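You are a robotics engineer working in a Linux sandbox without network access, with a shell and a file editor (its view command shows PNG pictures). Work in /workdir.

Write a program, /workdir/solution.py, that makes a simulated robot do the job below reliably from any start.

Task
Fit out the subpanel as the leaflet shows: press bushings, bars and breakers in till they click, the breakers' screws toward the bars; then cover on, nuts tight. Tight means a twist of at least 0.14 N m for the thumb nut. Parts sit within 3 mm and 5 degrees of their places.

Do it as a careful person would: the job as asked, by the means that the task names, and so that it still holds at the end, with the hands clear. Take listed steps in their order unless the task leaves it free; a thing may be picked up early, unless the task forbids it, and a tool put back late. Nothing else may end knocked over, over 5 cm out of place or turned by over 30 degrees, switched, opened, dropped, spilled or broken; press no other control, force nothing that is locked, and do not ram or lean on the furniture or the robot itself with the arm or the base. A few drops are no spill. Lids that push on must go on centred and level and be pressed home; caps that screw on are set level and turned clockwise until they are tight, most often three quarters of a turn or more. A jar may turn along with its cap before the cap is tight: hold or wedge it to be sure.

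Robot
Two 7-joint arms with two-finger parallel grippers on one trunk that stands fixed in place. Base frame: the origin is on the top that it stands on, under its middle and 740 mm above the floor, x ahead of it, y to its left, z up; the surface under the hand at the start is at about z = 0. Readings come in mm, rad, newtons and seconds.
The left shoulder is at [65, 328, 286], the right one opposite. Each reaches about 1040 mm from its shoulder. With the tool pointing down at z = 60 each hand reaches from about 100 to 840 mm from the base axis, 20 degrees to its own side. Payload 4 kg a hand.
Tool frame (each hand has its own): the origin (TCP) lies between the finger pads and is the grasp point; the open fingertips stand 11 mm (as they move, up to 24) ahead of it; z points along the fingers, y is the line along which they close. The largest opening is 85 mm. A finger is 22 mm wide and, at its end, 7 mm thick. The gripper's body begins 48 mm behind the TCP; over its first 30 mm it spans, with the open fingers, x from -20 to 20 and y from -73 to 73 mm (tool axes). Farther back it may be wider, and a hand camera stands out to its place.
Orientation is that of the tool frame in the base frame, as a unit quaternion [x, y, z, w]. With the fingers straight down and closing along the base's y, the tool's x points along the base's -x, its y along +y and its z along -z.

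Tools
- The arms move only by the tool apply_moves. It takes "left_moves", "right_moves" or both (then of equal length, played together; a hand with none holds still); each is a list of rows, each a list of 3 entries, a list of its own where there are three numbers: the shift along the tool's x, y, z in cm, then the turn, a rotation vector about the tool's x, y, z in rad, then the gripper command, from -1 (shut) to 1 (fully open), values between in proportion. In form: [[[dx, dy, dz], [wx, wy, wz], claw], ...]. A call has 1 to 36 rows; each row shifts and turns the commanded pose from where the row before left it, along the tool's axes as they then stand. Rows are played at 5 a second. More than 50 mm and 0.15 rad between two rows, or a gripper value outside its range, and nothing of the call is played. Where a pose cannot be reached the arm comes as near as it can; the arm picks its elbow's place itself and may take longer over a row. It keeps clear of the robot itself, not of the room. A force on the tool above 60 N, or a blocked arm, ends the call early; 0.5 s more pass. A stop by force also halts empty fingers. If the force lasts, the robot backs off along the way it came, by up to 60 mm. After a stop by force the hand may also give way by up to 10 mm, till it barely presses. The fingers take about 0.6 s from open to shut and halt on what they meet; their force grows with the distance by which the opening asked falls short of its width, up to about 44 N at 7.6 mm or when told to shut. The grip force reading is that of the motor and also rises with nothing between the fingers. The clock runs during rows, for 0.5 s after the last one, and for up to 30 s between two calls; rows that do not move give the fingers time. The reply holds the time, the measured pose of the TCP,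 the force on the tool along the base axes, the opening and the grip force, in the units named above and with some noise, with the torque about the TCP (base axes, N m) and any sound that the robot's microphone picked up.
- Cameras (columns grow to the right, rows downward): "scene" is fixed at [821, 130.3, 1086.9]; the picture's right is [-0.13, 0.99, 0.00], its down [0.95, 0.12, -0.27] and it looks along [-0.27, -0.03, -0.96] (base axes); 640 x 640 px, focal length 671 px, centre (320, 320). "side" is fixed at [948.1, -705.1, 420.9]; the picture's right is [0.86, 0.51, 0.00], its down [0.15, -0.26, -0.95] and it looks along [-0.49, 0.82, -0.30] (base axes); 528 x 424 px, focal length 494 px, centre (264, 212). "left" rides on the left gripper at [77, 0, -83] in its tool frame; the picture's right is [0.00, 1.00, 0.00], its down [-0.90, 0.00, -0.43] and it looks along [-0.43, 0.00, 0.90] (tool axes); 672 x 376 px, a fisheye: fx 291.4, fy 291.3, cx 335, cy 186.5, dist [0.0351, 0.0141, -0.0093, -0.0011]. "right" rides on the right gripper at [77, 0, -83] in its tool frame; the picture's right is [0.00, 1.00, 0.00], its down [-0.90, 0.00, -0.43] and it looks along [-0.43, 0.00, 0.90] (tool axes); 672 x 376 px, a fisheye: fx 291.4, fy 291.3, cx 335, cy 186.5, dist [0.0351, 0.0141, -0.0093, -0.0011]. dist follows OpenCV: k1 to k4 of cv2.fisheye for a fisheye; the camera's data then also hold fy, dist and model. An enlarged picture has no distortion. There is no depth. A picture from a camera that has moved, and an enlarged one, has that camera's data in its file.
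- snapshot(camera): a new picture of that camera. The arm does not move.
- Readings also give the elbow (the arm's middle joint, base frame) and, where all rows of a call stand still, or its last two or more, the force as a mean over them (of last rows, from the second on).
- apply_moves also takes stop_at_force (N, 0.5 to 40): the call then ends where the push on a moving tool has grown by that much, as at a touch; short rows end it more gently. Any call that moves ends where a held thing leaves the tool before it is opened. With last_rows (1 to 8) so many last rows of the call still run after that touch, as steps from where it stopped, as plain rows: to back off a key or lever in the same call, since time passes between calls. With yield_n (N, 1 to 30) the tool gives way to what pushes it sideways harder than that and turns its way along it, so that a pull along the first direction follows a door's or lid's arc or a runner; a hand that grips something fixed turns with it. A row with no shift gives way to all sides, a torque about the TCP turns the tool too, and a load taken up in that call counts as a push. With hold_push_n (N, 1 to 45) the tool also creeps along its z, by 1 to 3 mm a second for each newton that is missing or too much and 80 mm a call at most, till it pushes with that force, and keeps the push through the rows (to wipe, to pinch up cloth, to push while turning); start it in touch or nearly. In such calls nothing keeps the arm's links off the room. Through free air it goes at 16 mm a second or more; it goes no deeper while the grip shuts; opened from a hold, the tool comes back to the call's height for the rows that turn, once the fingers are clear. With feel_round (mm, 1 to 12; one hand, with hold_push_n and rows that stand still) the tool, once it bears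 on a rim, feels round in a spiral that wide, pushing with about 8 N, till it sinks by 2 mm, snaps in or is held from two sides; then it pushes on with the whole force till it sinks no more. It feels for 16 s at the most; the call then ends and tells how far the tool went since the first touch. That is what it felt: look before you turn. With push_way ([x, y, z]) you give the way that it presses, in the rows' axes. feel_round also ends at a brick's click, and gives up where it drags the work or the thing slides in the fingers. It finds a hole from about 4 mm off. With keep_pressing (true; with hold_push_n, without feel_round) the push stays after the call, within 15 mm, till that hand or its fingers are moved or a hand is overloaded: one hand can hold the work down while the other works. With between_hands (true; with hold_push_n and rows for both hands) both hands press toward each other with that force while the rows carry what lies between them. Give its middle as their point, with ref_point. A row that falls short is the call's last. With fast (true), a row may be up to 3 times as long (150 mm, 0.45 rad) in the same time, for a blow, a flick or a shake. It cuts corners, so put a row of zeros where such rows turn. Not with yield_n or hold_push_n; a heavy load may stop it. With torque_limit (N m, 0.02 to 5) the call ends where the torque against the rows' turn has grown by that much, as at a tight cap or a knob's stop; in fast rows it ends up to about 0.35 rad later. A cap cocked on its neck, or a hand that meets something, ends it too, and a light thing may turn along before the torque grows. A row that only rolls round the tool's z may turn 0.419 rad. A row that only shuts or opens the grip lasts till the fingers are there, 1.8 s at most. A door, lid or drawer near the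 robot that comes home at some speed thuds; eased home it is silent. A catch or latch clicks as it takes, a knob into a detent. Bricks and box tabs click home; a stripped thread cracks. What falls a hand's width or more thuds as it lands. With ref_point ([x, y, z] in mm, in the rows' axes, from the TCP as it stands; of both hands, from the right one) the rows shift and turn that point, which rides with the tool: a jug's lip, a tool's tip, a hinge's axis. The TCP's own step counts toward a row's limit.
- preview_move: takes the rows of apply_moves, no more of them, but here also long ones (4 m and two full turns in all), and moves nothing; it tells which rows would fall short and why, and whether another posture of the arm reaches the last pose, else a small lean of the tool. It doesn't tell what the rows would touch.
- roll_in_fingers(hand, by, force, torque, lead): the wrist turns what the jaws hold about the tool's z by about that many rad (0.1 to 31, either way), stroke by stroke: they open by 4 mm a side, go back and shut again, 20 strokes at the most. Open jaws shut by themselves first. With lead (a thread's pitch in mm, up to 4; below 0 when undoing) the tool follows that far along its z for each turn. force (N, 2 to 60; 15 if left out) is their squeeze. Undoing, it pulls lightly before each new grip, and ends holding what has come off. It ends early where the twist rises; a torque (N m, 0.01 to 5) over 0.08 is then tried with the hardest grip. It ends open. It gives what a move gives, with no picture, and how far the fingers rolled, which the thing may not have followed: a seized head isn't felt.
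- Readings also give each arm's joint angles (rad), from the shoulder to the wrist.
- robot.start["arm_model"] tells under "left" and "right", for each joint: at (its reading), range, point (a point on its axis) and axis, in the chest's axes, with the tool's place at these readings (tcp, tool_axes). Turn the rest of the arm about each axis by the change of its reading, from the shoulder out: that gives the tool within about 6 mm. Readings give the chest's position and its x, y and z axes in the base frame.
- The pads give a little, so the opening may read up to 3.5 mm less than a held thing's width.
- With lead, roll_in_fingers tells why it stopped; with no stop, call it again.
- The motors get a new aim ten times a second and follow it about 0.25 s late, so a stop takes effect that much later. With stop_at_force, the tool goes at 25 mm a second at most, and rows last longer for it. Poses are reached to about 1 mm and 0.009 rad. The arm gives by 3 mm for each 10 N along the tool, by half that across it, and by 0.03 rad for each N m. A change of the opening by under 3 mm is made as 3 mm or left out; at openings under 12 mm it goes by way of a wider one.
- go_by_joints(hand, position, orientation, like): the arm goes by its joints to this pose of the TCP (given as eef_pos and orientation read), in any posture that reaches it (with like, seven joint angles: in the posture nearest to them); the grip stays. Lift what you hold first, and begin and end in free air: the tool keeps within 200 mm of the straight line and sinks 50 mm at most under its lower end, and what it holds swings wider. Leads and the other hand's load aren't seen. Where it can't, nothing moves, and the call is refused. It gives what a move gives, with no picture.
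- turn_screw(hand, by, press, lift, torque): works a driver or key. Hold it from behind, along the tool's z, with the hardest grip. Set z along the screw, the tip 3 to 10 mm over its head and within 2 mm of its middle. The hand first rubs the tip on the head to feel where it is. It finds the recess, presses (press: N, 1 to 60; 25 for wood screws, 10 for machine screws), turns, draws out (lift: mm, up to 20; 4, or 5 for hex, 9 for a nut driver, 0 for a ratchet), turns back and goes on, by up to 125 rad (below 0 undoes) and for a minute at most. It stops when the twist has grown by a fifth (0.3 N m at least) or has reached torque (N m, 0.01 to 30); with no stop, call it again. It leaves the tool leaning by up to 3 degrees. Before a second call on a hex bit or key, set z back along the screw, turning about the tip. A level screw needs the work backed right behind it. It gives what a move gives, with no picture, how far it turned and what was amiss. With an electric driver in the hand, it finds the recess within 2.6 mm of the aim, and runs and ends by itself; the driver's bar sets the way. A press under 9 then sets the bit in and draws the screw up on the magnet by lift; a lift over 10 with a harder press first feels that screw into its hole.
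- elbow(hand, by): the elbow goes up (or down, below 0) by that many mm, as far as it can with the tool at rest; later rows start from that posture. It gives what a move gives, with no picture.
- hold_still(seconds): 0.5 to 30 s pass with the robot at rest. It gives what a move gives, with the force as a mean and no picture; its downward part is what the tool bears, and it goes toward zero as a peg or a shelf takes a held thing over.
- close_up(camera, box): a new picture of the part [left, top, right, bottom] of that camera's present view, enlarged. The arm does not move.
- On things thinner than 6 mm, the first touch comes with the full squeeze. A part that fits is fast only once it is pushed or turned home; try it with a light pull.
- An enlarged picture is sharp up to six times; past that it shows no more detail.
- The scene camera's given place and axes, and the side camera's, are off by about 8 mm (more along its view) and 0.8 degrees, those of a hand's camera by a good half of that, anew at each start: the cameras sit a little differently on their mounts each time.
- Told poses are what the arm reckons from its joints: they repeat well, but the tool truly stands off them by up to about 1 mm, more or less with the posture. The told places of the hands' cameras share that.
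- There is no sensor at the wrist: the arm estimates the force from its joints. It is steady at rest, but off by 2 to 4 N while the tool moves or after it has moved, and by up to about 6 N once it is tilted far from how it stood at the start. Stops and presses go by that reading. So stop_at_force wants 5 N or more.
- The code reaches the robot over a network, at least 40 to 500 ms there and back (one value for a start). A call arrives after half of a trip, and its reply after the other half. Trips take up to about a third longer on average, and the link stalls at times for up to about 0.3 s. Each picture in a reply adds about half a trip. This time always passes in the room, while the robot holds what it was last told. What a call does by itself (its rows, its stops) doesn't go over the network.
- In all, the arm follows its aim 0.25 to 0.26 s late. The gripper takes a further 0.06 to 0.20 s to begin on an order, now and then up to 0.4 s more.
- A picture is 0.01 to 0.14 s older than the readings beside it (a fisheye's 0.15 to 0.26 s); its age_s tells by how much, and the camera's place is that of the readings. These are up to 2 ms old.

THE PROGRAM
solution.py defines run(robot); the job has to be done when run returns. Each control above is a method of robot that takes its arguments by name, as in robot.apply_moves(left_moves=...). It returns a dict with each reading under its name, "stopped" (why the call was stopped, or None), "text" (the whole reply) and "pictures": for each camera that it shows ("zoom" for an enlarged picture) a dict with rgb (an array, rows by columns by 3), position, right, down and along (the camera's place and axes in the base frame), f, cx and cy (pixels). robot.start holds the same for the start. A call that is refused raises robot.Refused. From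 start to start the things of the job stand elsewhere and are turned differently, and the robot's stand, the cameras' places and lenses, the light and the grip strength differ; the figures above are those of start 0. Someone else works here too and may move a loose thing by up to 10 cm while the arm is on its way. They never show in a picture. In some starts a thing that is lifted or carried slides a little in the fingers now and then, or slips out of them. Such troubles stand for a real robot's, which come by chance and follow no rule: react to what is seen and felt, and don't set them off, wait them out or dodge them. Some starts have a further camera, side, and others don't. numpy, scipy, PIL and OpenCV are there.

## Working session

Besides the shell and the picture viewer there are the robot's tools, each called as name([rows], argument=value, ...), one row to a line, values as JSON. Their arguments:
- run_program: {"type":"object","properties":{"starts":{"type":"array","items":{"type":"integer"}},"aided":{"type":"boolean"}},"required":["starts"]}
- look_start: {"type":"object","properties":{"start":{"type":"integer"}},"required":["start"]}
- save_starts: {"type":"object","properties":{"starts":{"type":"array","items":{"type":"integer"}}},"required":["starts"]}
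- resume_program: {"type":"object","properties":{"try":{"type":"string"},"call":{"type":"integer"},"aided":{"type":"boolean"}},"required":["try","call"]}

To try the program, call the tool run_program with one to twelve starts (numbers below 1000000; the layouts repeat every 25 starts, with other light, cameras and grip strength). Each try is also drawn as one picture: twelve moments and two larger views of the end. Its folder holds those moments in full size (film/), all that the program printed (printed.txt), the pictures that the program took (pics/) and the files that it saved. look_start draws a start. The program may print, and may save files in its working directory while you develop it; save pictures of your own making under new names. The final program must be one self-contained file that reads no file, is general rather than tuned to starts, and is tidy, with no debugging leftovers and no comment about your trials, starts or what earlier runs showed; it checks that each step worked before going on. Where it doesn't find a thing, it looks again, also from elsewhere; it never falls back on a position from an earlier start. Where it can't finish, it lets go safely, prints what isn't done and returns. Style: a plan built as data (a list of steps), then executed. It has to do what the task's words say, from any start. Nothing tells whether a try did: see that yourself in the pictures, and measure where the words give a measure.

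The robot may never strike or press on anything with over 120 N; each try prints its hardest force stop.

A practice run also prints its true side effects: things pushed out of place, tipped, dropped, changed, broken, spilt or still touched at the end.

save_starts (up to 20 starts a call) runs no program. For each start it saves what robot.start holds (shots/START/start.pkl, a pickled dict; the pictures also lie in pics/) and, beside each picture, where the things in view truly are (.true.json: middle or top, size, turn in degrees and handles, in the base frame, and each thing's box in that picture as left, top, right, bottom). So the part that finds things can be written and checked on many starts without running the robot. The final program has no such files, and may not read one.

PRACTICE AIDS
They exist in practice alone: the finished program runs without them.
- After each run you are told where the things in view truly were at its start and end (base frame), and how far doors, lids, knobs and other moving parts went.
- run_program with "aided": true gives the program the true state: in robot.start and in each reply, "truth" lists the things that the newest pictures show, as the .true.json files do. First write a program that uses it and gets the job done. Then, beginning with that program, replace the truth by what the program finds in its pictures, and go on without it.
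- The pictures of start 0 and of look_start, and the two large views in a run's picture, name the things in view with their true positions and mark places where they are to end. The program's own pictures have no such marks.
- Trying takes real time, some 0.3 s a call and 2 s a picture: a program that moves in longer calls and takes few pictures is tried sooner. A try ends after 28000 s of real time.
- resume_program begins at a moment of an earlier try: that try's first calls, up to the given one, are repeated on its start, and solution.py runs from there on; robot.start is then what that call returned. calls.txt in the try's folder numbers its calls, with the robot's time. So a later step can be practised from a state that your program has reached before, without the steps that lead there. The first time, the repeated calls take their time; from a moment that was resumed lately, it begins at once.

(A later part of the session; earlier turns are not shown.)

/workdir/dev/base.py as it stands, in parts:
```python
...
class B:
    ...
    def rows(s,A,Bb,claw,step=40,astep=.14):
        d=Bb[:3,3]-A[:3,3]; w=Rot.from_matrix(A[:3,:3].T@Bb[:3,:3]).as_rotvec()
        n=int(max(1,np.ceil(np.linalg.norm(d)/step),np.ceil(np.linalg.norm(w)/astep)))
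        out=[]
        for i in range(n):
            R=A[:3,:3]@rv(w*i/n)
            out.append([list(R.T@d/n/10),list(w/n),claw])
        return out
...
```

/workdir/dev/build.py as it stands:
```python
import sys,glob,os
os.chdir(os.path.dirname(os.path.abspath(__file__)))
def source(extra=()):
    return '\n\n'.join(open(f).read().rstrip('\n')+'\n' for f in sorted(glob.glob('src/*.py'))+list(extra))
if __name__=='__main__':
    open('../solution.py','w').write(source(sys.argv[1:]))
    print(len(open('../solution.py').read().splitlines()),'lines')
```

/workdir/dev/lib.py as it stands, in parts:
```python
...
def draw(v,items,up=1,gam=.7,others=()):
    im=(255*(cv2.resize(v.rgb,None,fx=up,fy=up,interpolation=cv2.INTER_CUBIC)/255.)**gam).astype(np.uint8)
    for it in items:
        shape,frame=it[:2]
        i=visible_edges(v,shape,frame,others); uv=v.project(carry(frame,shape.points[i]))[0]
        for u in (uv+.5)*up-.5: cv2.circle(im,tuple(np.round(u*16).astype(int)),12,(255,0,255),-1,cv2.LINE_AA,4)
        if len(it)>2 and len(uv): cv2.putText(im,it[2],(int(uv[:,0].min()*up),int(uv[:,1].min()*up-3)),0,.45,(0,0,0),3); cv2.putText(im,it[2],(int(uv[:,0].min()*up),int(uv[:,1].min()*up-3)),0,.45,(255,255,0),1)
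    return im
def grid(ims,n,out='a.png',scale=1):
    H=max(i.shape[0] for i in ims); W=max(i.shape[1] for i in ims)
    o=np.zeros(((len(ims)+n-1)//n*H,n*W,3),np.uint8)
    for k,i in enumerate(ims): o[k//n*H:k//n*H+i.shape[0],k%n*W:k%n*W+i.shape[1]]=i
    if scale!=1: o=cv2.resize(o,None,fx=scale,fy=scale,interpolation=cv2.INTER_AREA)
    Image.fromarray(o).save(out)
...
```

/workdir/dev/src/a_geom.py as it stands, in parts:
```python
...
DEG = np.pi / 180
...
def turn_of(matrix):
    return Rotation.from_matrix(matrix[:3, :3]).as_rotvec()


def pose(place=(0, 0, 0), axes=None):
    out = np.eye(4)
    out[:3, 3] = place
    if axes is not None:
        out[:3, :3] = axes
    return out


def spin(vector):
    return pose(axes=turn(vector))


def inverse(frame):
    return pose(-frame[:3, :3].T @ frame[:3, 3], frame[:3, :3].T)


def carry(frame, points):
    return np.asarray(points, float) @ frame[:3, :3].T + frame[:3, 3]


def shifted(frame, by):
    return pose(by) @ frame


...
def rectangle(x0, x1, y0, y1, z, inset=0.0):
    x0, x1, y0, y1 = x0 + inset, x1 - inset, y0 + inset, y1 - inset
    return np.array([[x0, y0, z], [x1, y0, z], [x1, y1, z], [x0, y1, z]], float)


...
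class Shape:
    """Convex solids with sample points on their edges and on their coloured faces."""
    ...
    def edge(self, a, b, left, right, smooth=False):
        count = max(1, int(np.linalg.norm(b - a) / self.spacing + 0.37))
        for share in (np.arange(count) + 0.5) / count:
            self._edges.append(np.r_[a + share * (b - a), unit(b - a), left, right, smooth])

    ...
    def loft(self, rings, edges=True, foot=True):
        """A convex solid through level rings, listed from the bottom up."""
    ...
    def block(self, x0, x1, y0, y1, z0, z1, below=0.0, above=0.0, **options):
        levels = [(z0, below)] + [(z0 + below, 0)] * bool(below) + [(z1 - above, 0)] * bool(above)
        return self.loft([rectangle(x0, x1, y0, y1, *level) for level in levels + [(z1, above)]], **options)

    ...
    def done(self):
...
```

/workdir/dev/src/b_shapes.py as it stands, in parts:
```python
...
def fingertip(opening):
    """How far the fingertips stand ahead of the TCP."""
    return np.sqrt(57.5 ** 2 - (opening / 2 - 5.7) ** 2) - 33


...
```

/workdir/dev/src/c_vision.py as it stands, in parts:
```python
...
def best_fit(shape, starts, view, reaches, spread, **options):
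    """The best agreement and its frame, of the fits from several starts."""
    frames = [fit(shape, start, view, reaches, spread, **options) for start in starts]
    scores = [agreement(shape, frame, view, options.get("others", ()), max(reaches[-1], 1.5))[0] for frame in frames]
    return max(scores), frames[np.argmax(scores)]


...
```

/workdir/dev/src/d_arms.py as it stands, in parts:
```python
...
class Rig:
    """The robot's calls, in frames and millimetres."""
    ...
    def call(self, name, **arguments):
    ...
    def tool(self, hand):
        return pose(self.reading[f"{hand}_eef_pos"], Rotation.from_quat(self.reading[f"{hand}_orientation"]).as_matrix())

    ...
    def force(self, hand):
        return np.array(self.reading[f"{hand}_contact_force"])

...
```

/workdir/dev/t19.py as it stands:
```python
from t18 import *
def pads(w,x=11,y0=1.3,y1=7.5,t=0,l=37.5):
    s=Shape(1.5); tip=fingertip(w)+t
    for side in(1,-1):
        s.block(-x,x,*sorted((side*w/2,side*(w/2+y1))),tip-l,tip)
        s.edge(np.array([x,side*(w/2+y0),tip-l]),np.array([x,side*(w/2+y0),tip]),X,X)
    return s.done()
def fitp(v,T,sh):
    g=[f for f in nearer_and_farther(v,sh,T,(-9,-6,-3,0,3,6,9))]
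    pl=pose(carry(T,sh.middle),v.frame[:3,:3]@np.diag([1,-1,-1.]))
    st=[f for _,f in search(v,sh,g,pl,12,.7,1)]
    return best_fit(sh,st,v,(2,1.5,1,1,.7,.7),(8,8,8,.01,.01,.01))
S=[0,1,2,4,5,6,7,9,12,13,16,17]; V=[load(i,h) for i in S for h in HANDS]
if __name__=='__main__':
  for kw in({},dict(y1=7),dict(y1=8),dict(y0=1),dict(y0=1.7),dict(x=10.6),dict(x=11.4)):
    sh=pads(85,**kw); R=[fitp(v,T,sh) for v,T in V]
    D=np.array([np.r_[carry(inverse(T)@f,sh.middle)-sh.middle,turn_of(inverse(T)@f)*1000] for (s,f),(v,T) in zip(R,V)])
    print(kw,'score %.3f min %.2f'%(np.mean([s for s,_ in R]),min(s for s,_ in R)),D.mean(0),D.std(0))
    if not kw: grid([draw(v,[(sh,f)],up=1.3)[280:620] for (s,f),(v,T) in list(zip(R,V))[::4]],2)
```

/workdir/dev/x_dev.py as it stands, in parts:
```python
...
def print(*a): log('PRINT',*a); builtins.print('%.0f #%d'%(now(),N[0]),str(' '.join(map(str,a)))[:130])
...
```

View /workdir/dev/a.png

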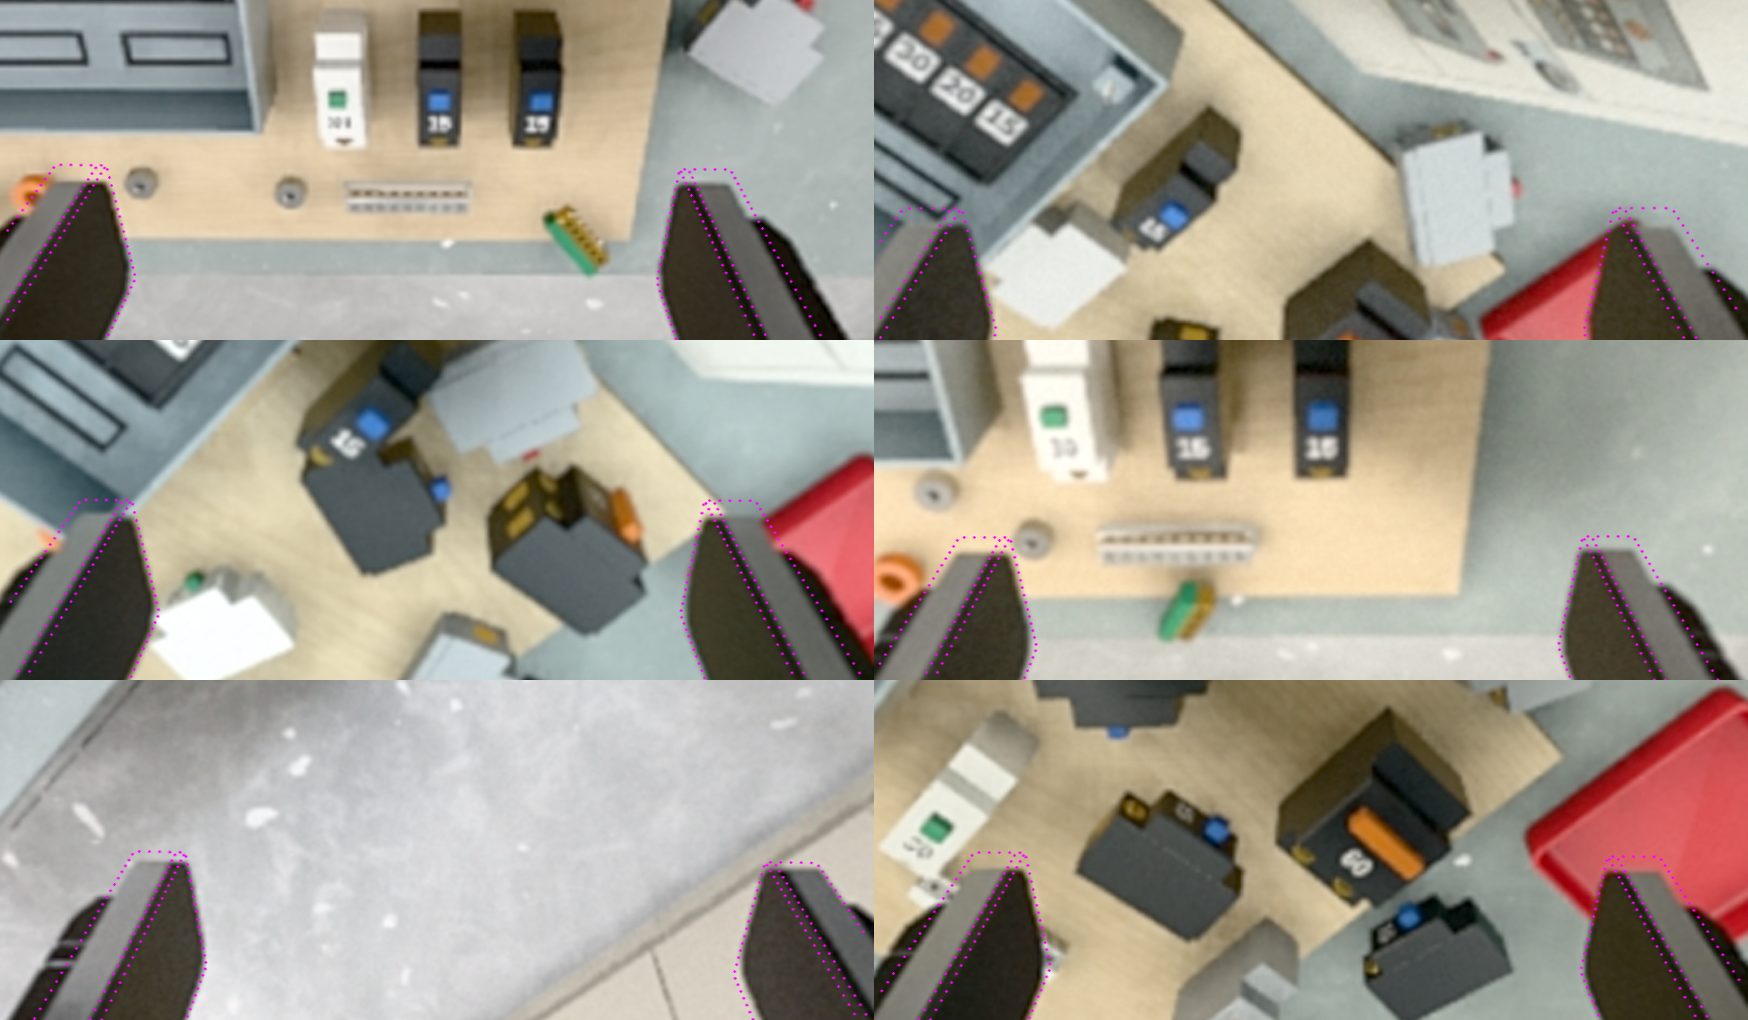

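```bash
cd /workdir/dev; cat > t20.py <<'E'
from t19 import *
def fitp(v,T,sh):
    return best_fit(sh,[T@pose((x,0,z)) for x in(-2,0,2) for z in(-5,-2.5,0)],v,(2,2,1.5,1,1,.7,.7),(8,8,8,.003,.003,.003))
for kw in(dict(x=11,y1=7),dict(x=10.5,y1=7),dict(x=10,y1=7),dict(x=10.5,y1=6.6,y0=1),dict(x=10.5,y1=7,y0=1.7),dict(x=11,y1=6.6,y0=.8)):
  for w in(85,86):
    sh=pads(w,t=fingertip(85)-fingertip(w),**kw); R=[fitp(v,T,sh) for v,T in V[::2]]
    D=np.array([np.r_[carry(inverse(T)@f,sh.middle)-sh.middle] for (s,f),(v,T) in zip(R,V[::2])])
    print(w,kw,'score %.3f min %.2f'%(np.mean([s for s,_ in R]),min(s for s,_ in R)),D.mean(0),D.std(0))
sh=pads(85,x=10.5,y1=7); R=[fitp(v,T,sh) for v,T in V[:4]]
grid([draw(v,[(sh,f)],up=2.5)[650:1250,a:a+400] for (s,f),(v,T) in list(zip(R,V))[:2] for a in(0,1280)],4)
print(fingertip(85))
E
OMP_NUM_THREADS=1 python t20.py
```

```text
85 {'x': 11, 'y1': 7} score 0.685 min 0.47 [ 0.79 -0.4  -0.49] [1.64 0.61 0.61]
86 {'x': 11, 'y1': 7} score 0.717 min 0.42 [ 0.55 -0.38  0.08] [1.47 0.72 1.14]
85 {'x': 10.5, 'y1': 7} score 0.720 min 0.53 [ 1.45 -0.5  -0.74] [1.28 0.74 0.58]
86 {'x': 10.5, 'y1': 7} score 0.715 min 0.47 [ 0.62 -0.34 -0.05] [1.34 0.69 0.84]
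85 {'x': 10, 'y1': 7} score 0.684 min 0.55 [ 1.58 -0.36 -1.3 ] [1.26 0.7  0.94]
86 {'x': 10, 'y1': 7} score 0.681 min 0.51 [ 0.89 -0.43 -0.13] [1.34 0.71 0.68]
85 {'x': 10.5, 'y1': 6.6, 'y0': 1} score 0.732 min 0.61 [ 1.6  -0.5  -0.56] [1.29 0.79 0.59]
86 {'x': 10.5, 'y1': 6.6, 'y0': 1} score 0.729 min 0.47 [ 0.9  -0.37  0.1 ] [1.39 0.77 0.81]
85 {'x': 10.5, 'y1': 7, 'y0': 1.7} score 0.718 min 0.46 [ 0.84 -0.4  -0.63] [1.68 0.67 0.76]
86 {'x': 10.5, 'y1': 7, 'y0': 1.7} score 0.700 min 0.48 [ 0.71 -0.41 -0.61] [1.49 0.58 1.75]
85 {'x': 11, 'y1': 6.6, 'y0': 0.8} score 0.720 min 0.45 [ 1.56 -0.48 -0.67] [1.28 0.76 0.79]
86 {'x': 11, 'y1': 6.6, 'y0': 0.8} score 0.748 min 0.49 [ 0.77 -0.46  0.13] [1.48 0.8  0.91]
11.181557238286658
```

View /workdir/dev/a.png

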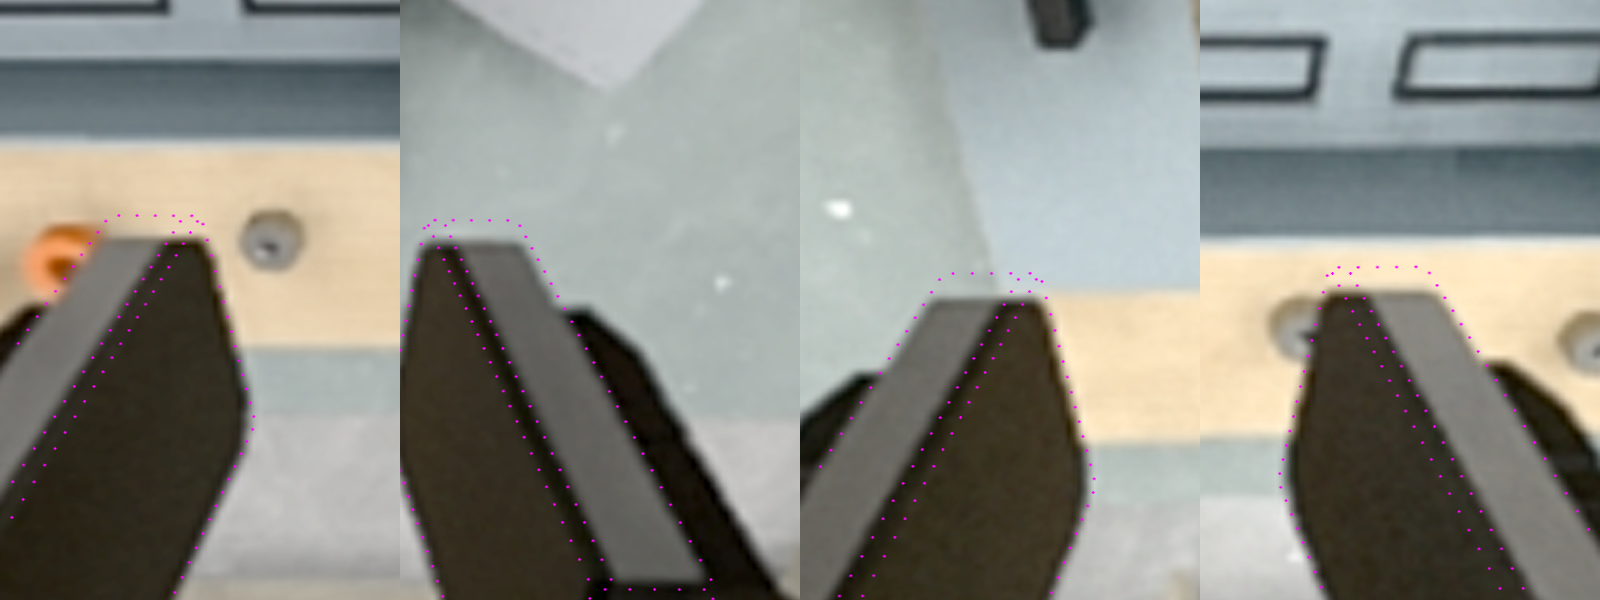

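```bash
cd /workdir/dev; cat > t20.py <<'E'
from t19 import *
def pads(w,x=11,y0=1.2,y1=7,r=4):
    s=Shape(1.5); tip=fingertip(85)
    for side in(1,-1):
        for a,b in((0,y0),(y0,y1)):
            ys=sorted((side*(w/2+a),side*(w/2+b)))
            s.loft([rectangle(-h,h,*ys,z) for h,z in((x,tip-37.5),(x,tip-r),(x-.3*r,tip-.3*r),(x-r,tip))])
    return s.done()
def pads(w,x=11,y0=1.2,y1=7,r=4):
    s=Shape(1.5); tip=fingertip(85); k=.4*r
    for side in(1,-1):
        a,b,c=side*(w/2+np.array([0,y0,y1]))
        for p,q in(((x,b,tip-36),(x,b,tip-r)),((x,c,tip-20),(x,c,tip-r)),((-x,a,tip-30),(-x,a,tip-r)),((r-x,a,tip),(x-r,a,tip)),((x-.3*r,a,tip-.3*r),(x-.3*r,c,tip-.3*r)),((x,b,tip-37.5),(x,c,tip-37.5))):
            s.edge(np.array(p,float),np.array(q,float),X,X)
        s.block(-1,1,*sorted((side*(w/2+2),side*(w/2+3))),tip-20,tip-10,edges=False)
    return s.done()
def fitp(v,T,sh):
    return best_fit(sh,[T@pose((x,y,0)) for x in(-2,0,2) for y in(-1,1)],v,(2,2,1.5,1,1,.7,.7),(8,8,8,.003,.003,.003))
if __name__=='__main__':
 for kw in(dict(),dict(r=3),dict(r=5),dict(r=6),dict(r=7),dict(x=10.5),dict(y1=6.6),dict(y0=.8),dict(y0=1.6)):
  for w in(85.4,):
    kw={'r':5,**kw}; sh=pads(w,**kw); R=[fitp(v,T,sh) for v,T in V]
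    D=np.array([np.r_[carry(inverse(T)@f,sh.middle)-sh.middle] for (s,f),(v,T) in zip(R,V)])
    print(w,kw,'score %.3f min %.2f'%(np.mean([s for s,_ in R]),min(s for s,_ in R)),D.mean(0),D.std(0))
 sh=pads(85.4,r=5); R=[fitp(v,T,sh) for v,T in V[:4]]
 grid([draw(v,[(sh,f)],up=2.5)[650:1250,a:a+400] for (s,f),(v,T) in list(zip(R,V))[:2] for a in(0,1280)],4,scale=.8)
E
OMP_NUM_THREADS=1 python t20.py
```

```text
85.4 {'r': 5} score 0.896 min 0.85 [ 0.61 -0.26 -0.34] [0.88 0.84 0.57]
85.4 {'r': 3} score 0.874 min 0.84 [ 0.53 -0.26 -0.55] [0.87 0.82 0.5 ]
85.4 {'r': 5} score 0.896 min 0.85 [ 0.61 -0.26 -0.34] [0.88 0.84 0.57]
85.4 {'r': 6} score 0.888 min 0.85 [ 0.65 -0.26 -0.13] [0.89 0.84 0.56]
85.4 {'r': 7} score 0.865 min 0.81 [ 0.65 -0.28  0.28] [0.88 0.85 0.64]
85.4 {'r': 5, 'x': 10.5} score 0.889 min 0.85 [ 0.83 -0.25 -0.18] [0.95 0.84 0.56]
85.4 {'r': 5, 'y1': 6.6} score 0.916 min 0.87 [ 0.63 -0.26 -0.31] [0.9  0.84 0.59]
85.4 {'r': 5, 'y0': 0.8} score 0.872 min 0.83 [ 1.01 -0.26 -0.5 ] [0.89 0.84 0.57]
85.4 {'r': 5, 'y0': 1.6} score 0.877 min 0.80 [ 0.12 -0.25 -0.1 ] [0.87 0.84 0.54]
```

View /workdir/dev/a.png

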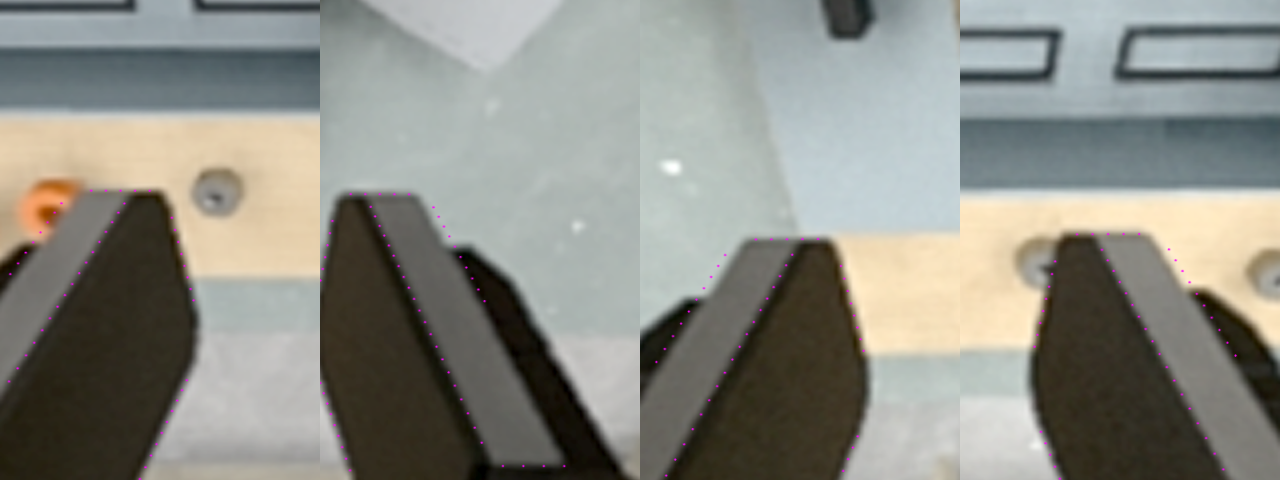

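```bash
cd /workdir/dev; cat > x6.py <<'E'
def run(robot):
    r=Rig(robot); h='right'; r.asked[h]=0; C=[r.tool(h)]; O=C[0][:3,3].copy()
    def mv(tag,d,n=1,yaw=0,**o):
        G=shifted(C[0],np.array(d,float))@spin(Z*yaw); rows=[]; b=C[0]
        for k in range(1,n+1):
            f=shifted(C[0],np.array(d,float)*k/n)@spin(Z*yaw*k/n); s=inverse(b)@f; b=f; rows.append([list(s[:3,3]/10),list(turn_of(s)),r.asked[h]/42.5-1])
        x=r.call('apply_moves',right_moves=rows,**o); C[0]=G
        print(tag,'at',(r.tool(h)[:3,3]-O).round(1),'err',(r.tool(h)[:3,3]-G[:3,3]).round(1),(turn_of(r.tool(h)@inverse(G))/DEG).round(1),'Fz',r.force(h)[2],'S' if x['stopped'] else '','snap'*('snap' in x['text']))
        if x['stopped'] or 'hold_push_n' in o: C[0]=r.tool(h)
    z=lambda:mv('  z',(0,0,0))
    z(); mv('up',(0,0,90),2); z(); z(); mv('side',(90,0,0),2,.28); z(); mv('back',(-90,0,0),2,-.28); z()
    mv('small',(1,0,0)); mv('small',(1,0,0)); mv('small',(-1,0,0)); mv('small',(-1,0,0)); mv('sm',(0,.5,0)); mv('sm',(0,-.5,0))
    mv('down',(0,0,-90),18,stop_at_force=10); z(); r.call('elbow',hand=h,by=20); z()
    mv('touch',(0,0,-20),7,stop_at_force=7); z(); z(); mv('push',(0,0,0),4,hold_push_n=15); z(); z(); mv('push',(0,0,0),4,hold_push_n=25); z(); mv('up1',(0,0,2)); z(); r.asked[h]=38; z(); z(); mv('up',(0,0,30),2); z()
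E
python build.py x_common.py x6.py
```

```text
1902 lines
```

resume_program(try="014_start0", call=79)

```text
start 0: the program ran to its end; ended at 206 s after 32 calls; force stops 0; side effects: none; picture: runs/015_start0/film.png
truly, at the start (base frame, mm): subpanel cover middle [455.0, -202.0, 36.0], turned 180.0 degrees; cable bushing middle [627.0, -117.0, 22.0], turned 78.0 degrees; cable bushing middle [610.0, 10.0, 22.0], turned 90.0 degrees; cable bushing middle [621.0, -38.0, 22.0], turned 8.0 degrees; neutral terminal bar middle [610.0, 255.0, 25.0], turned 90.0 degrees; ground terminal bar middle [648.0, 372.0, 21.0], turned -142.0 degrees; double breaker middle [390.0, 355.0, 47.0], turned 90.0 degrees; grey single breaker middle [287.0, 309.0, 20.0], turned 180.0 degrees; black single breaker middle [515.0, 330.0, 47.0], turned 90.0 degrees; black single breaker middle [390.0, 220.0, 47.0], turned 90.0 degrees; white single breaker middle [515.0, 220.0, 47.0], turned 90.0 degrees; grey single breaker middle [497.0, 467.0, 12.0], turned -31.0 degrees; black single breaker middle [515.0, 275.0, 47.0], turned 90.0 degrees; thumb nut middle [603.0, 79.0, 20.0], turned -168.0 degrees; thumb nut middle [610.0, 177.0, 20.0], turned 90.0 degrees; leaflet middle [181.0, -25.0, 133.0], turned 88.0 degrees
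truly, at the end (base frame, mm): subpanel cover middle [455.0, -202.0, 36.0], turned 180.0 degrees; cable bushing middle [367.0, -25.0, 24.0], turned 111.0 degrees; cable bushing middle [610.0, 10.0, 22.0], turned 90.0 degrees; cable bushing middle [621.0, -38.0, 22.0], turned 8.0 degrees; neutral terminal bar middle [610.0, 255.0, 25.0], turned 90.0 degrees; ground terminal bar middle [648.0, 372.0, 21.0], turned -142.0 degrees; double breaker middle [390.0, 355.0, 47.0], turned 90.0 degrees; grey single breaker middle [287.0, 309.0, 20.0], turned 180.0 degrees; black single breaker middle [515.0, 330.0, 47.0], turned 90.0 degrees; black single breaker middle [390.0, 220.0, 47.0], turned 90.0 degrees; white single breaker middle [515.0, 220.0, 47.0], turned 90.0 degrees; grey single breaker middle [497.0, 467.0, 12.0], turned -31.0 degrees; black single breaker middle [515.0, 275.0, 47.0], turned 90.0 degrees; thumb nut middle [603.0, 79.0, 20.0], turned -168.0 degrees; thumb nut middle [610.0, 177.0, 20.0], turned 90.0 degrees; subpanel box middle [435.0, 50.0, 49.0], turned 90.0 degrees
  z at [0.  0.1 0.1] err [0.  0.1 0.1] [0. 0. 0.] Fz -0.7  
up at [-0.5  0.  90.3] err [-0.5  0.   0.3] [0. 0. 0.] Fz -1.2  
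  z at [-0.4  0.1 90.1] err [-0.4  0.1  0.1] [0. 0. 0.] Fz -0.8  
  z at [-0.4  0.1 90.1] err [-0.4  0.1  0.1] [0. 0. 0.] Fz -0.7  
side at [90.4  0.4 89.9] err [ 0.4  0.4 -0.1] [0.1 0.1 0.1] Fz -1.3  
  z at [89.9  0.3 90.4] err [-0.1  0.3  0.4] [ 0.2 -0.1  0.3] Fz -1.0  
back at [-0.9  0.3 90.4] err [-0.9  0.3  0.4] [ 0.1 -0.1 -0. ] Fz -1.2  
  z at [-0.3  0.3 90.1] err [-0.3  0.3  0.1] [-0.   0.  -0.1] Fz -1.5  
small at [ 1.   0.4 90.1] err [0.  0.4 0.1] [-0.   0.  -0.1] Fz -2.0  
small at [ 1.9  0.5 90. ] err [-0.1  0.5  0. ] [-0.   0.  -0.1] Fz -2.6  
small at [ 0.6  0.4 89.8] err [-0.4  0.4 -0.2] [-0.   0.  -0.1] Fz -2.3  
small at [-0.2  0.2 89.8] err [-0.2  0.2 -0.2] [-0.   0.  -0.1] Fz -2.1  
sm at [-0.1  0.2 89.8] err [-0.1 -0.3 -0.2] [-0.   0.  -0.1] Fz -2.0  
sm at [-0.1  0.2 89.8] err [-0.1  0.2 -0.2] [-0.   0.  -0.1] Fz -2.1  
down at [0.7 0.3 0.2] err [0.7 0.3 0.2] [-0.   0.  -0.1] Fz -1.8  
  z at [0.6 0.3 0.2] err [0.6 0.3 0.2] [-0.   0.  -0.1] Fz -1.8  
  z at [0.6 0.3 0.2] err [0.6 0.3 0.2] [-0.   0.  -0.1] Fz -1.7  
touch at [ 0.7 -0.2 -6.9] err [ 0.7 -0.2 13.1] [-0.   0.  -0.1] Fz 1.3 S 
  z at [ 0.7 -0.2 -6.9] err [0. 0. 0.] [-0.1  0.   0. ] Fz 1.0  
  z at [ 0.8 -0.2 -6.9] err [0.1 0.  0. ] [-0.1  0.   0. ] Fz 1.0  
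push at [  1.5  -0.6 -10.7] err [ 0.8 -0.4 -3.8] [-0.1  0.  -0.1] Fz 13.4  snap
  z at [  1.5  -0.6 -10.7] err [0. 0. 0.] [-0.1  0.   0. ] Fz 13.4  
  z at [  1.5  -0.6 -10.7] err [0. 0. 0.] [-0.1  0.   0. ] Fz 13.1  
push at [  1.6  -0.5 -10.8] err [ 0.1  0.1 -0.1] [0. 0. 0.] Fz 26.6  
  z at [  1.6  -0.5 -10.8] err [0. 0. 0.] [0. 0. 0.] Fz 26.3  
up1 at [  1.6  -0.5 -10.9] err [ 0.   0.  -2.1] [ 0.1 -0.  -0. ] Fz 20.7  
  z at [  1.7  -0.5 -10.9] err [ 0.1  0.  -2.1] [ 0.1 -0.  -0. ] Fz 20.5  
  z at [  1.7  -0.5 -11. ] err [ 0.1  0.  -2.2] [ 0.1 -0.  -0. ] Fz -0.1  
  z at [  1.7  -0.6 -10.9] err [ 0.1 -0.1 -2.1] [ 0.1 -0.  -0. ] Fz 0.1  
up at [-0.3  0.3  9.9] err [ -1.9   0.8 -11.3] [ 0.2 -0.   0.1] Fz -1.3  
  z at [-0.3  0.3  9.8] err [ -1.9   0.8 -11.4] [ 0.1 -0.  -0. ] Fz -1.2
```

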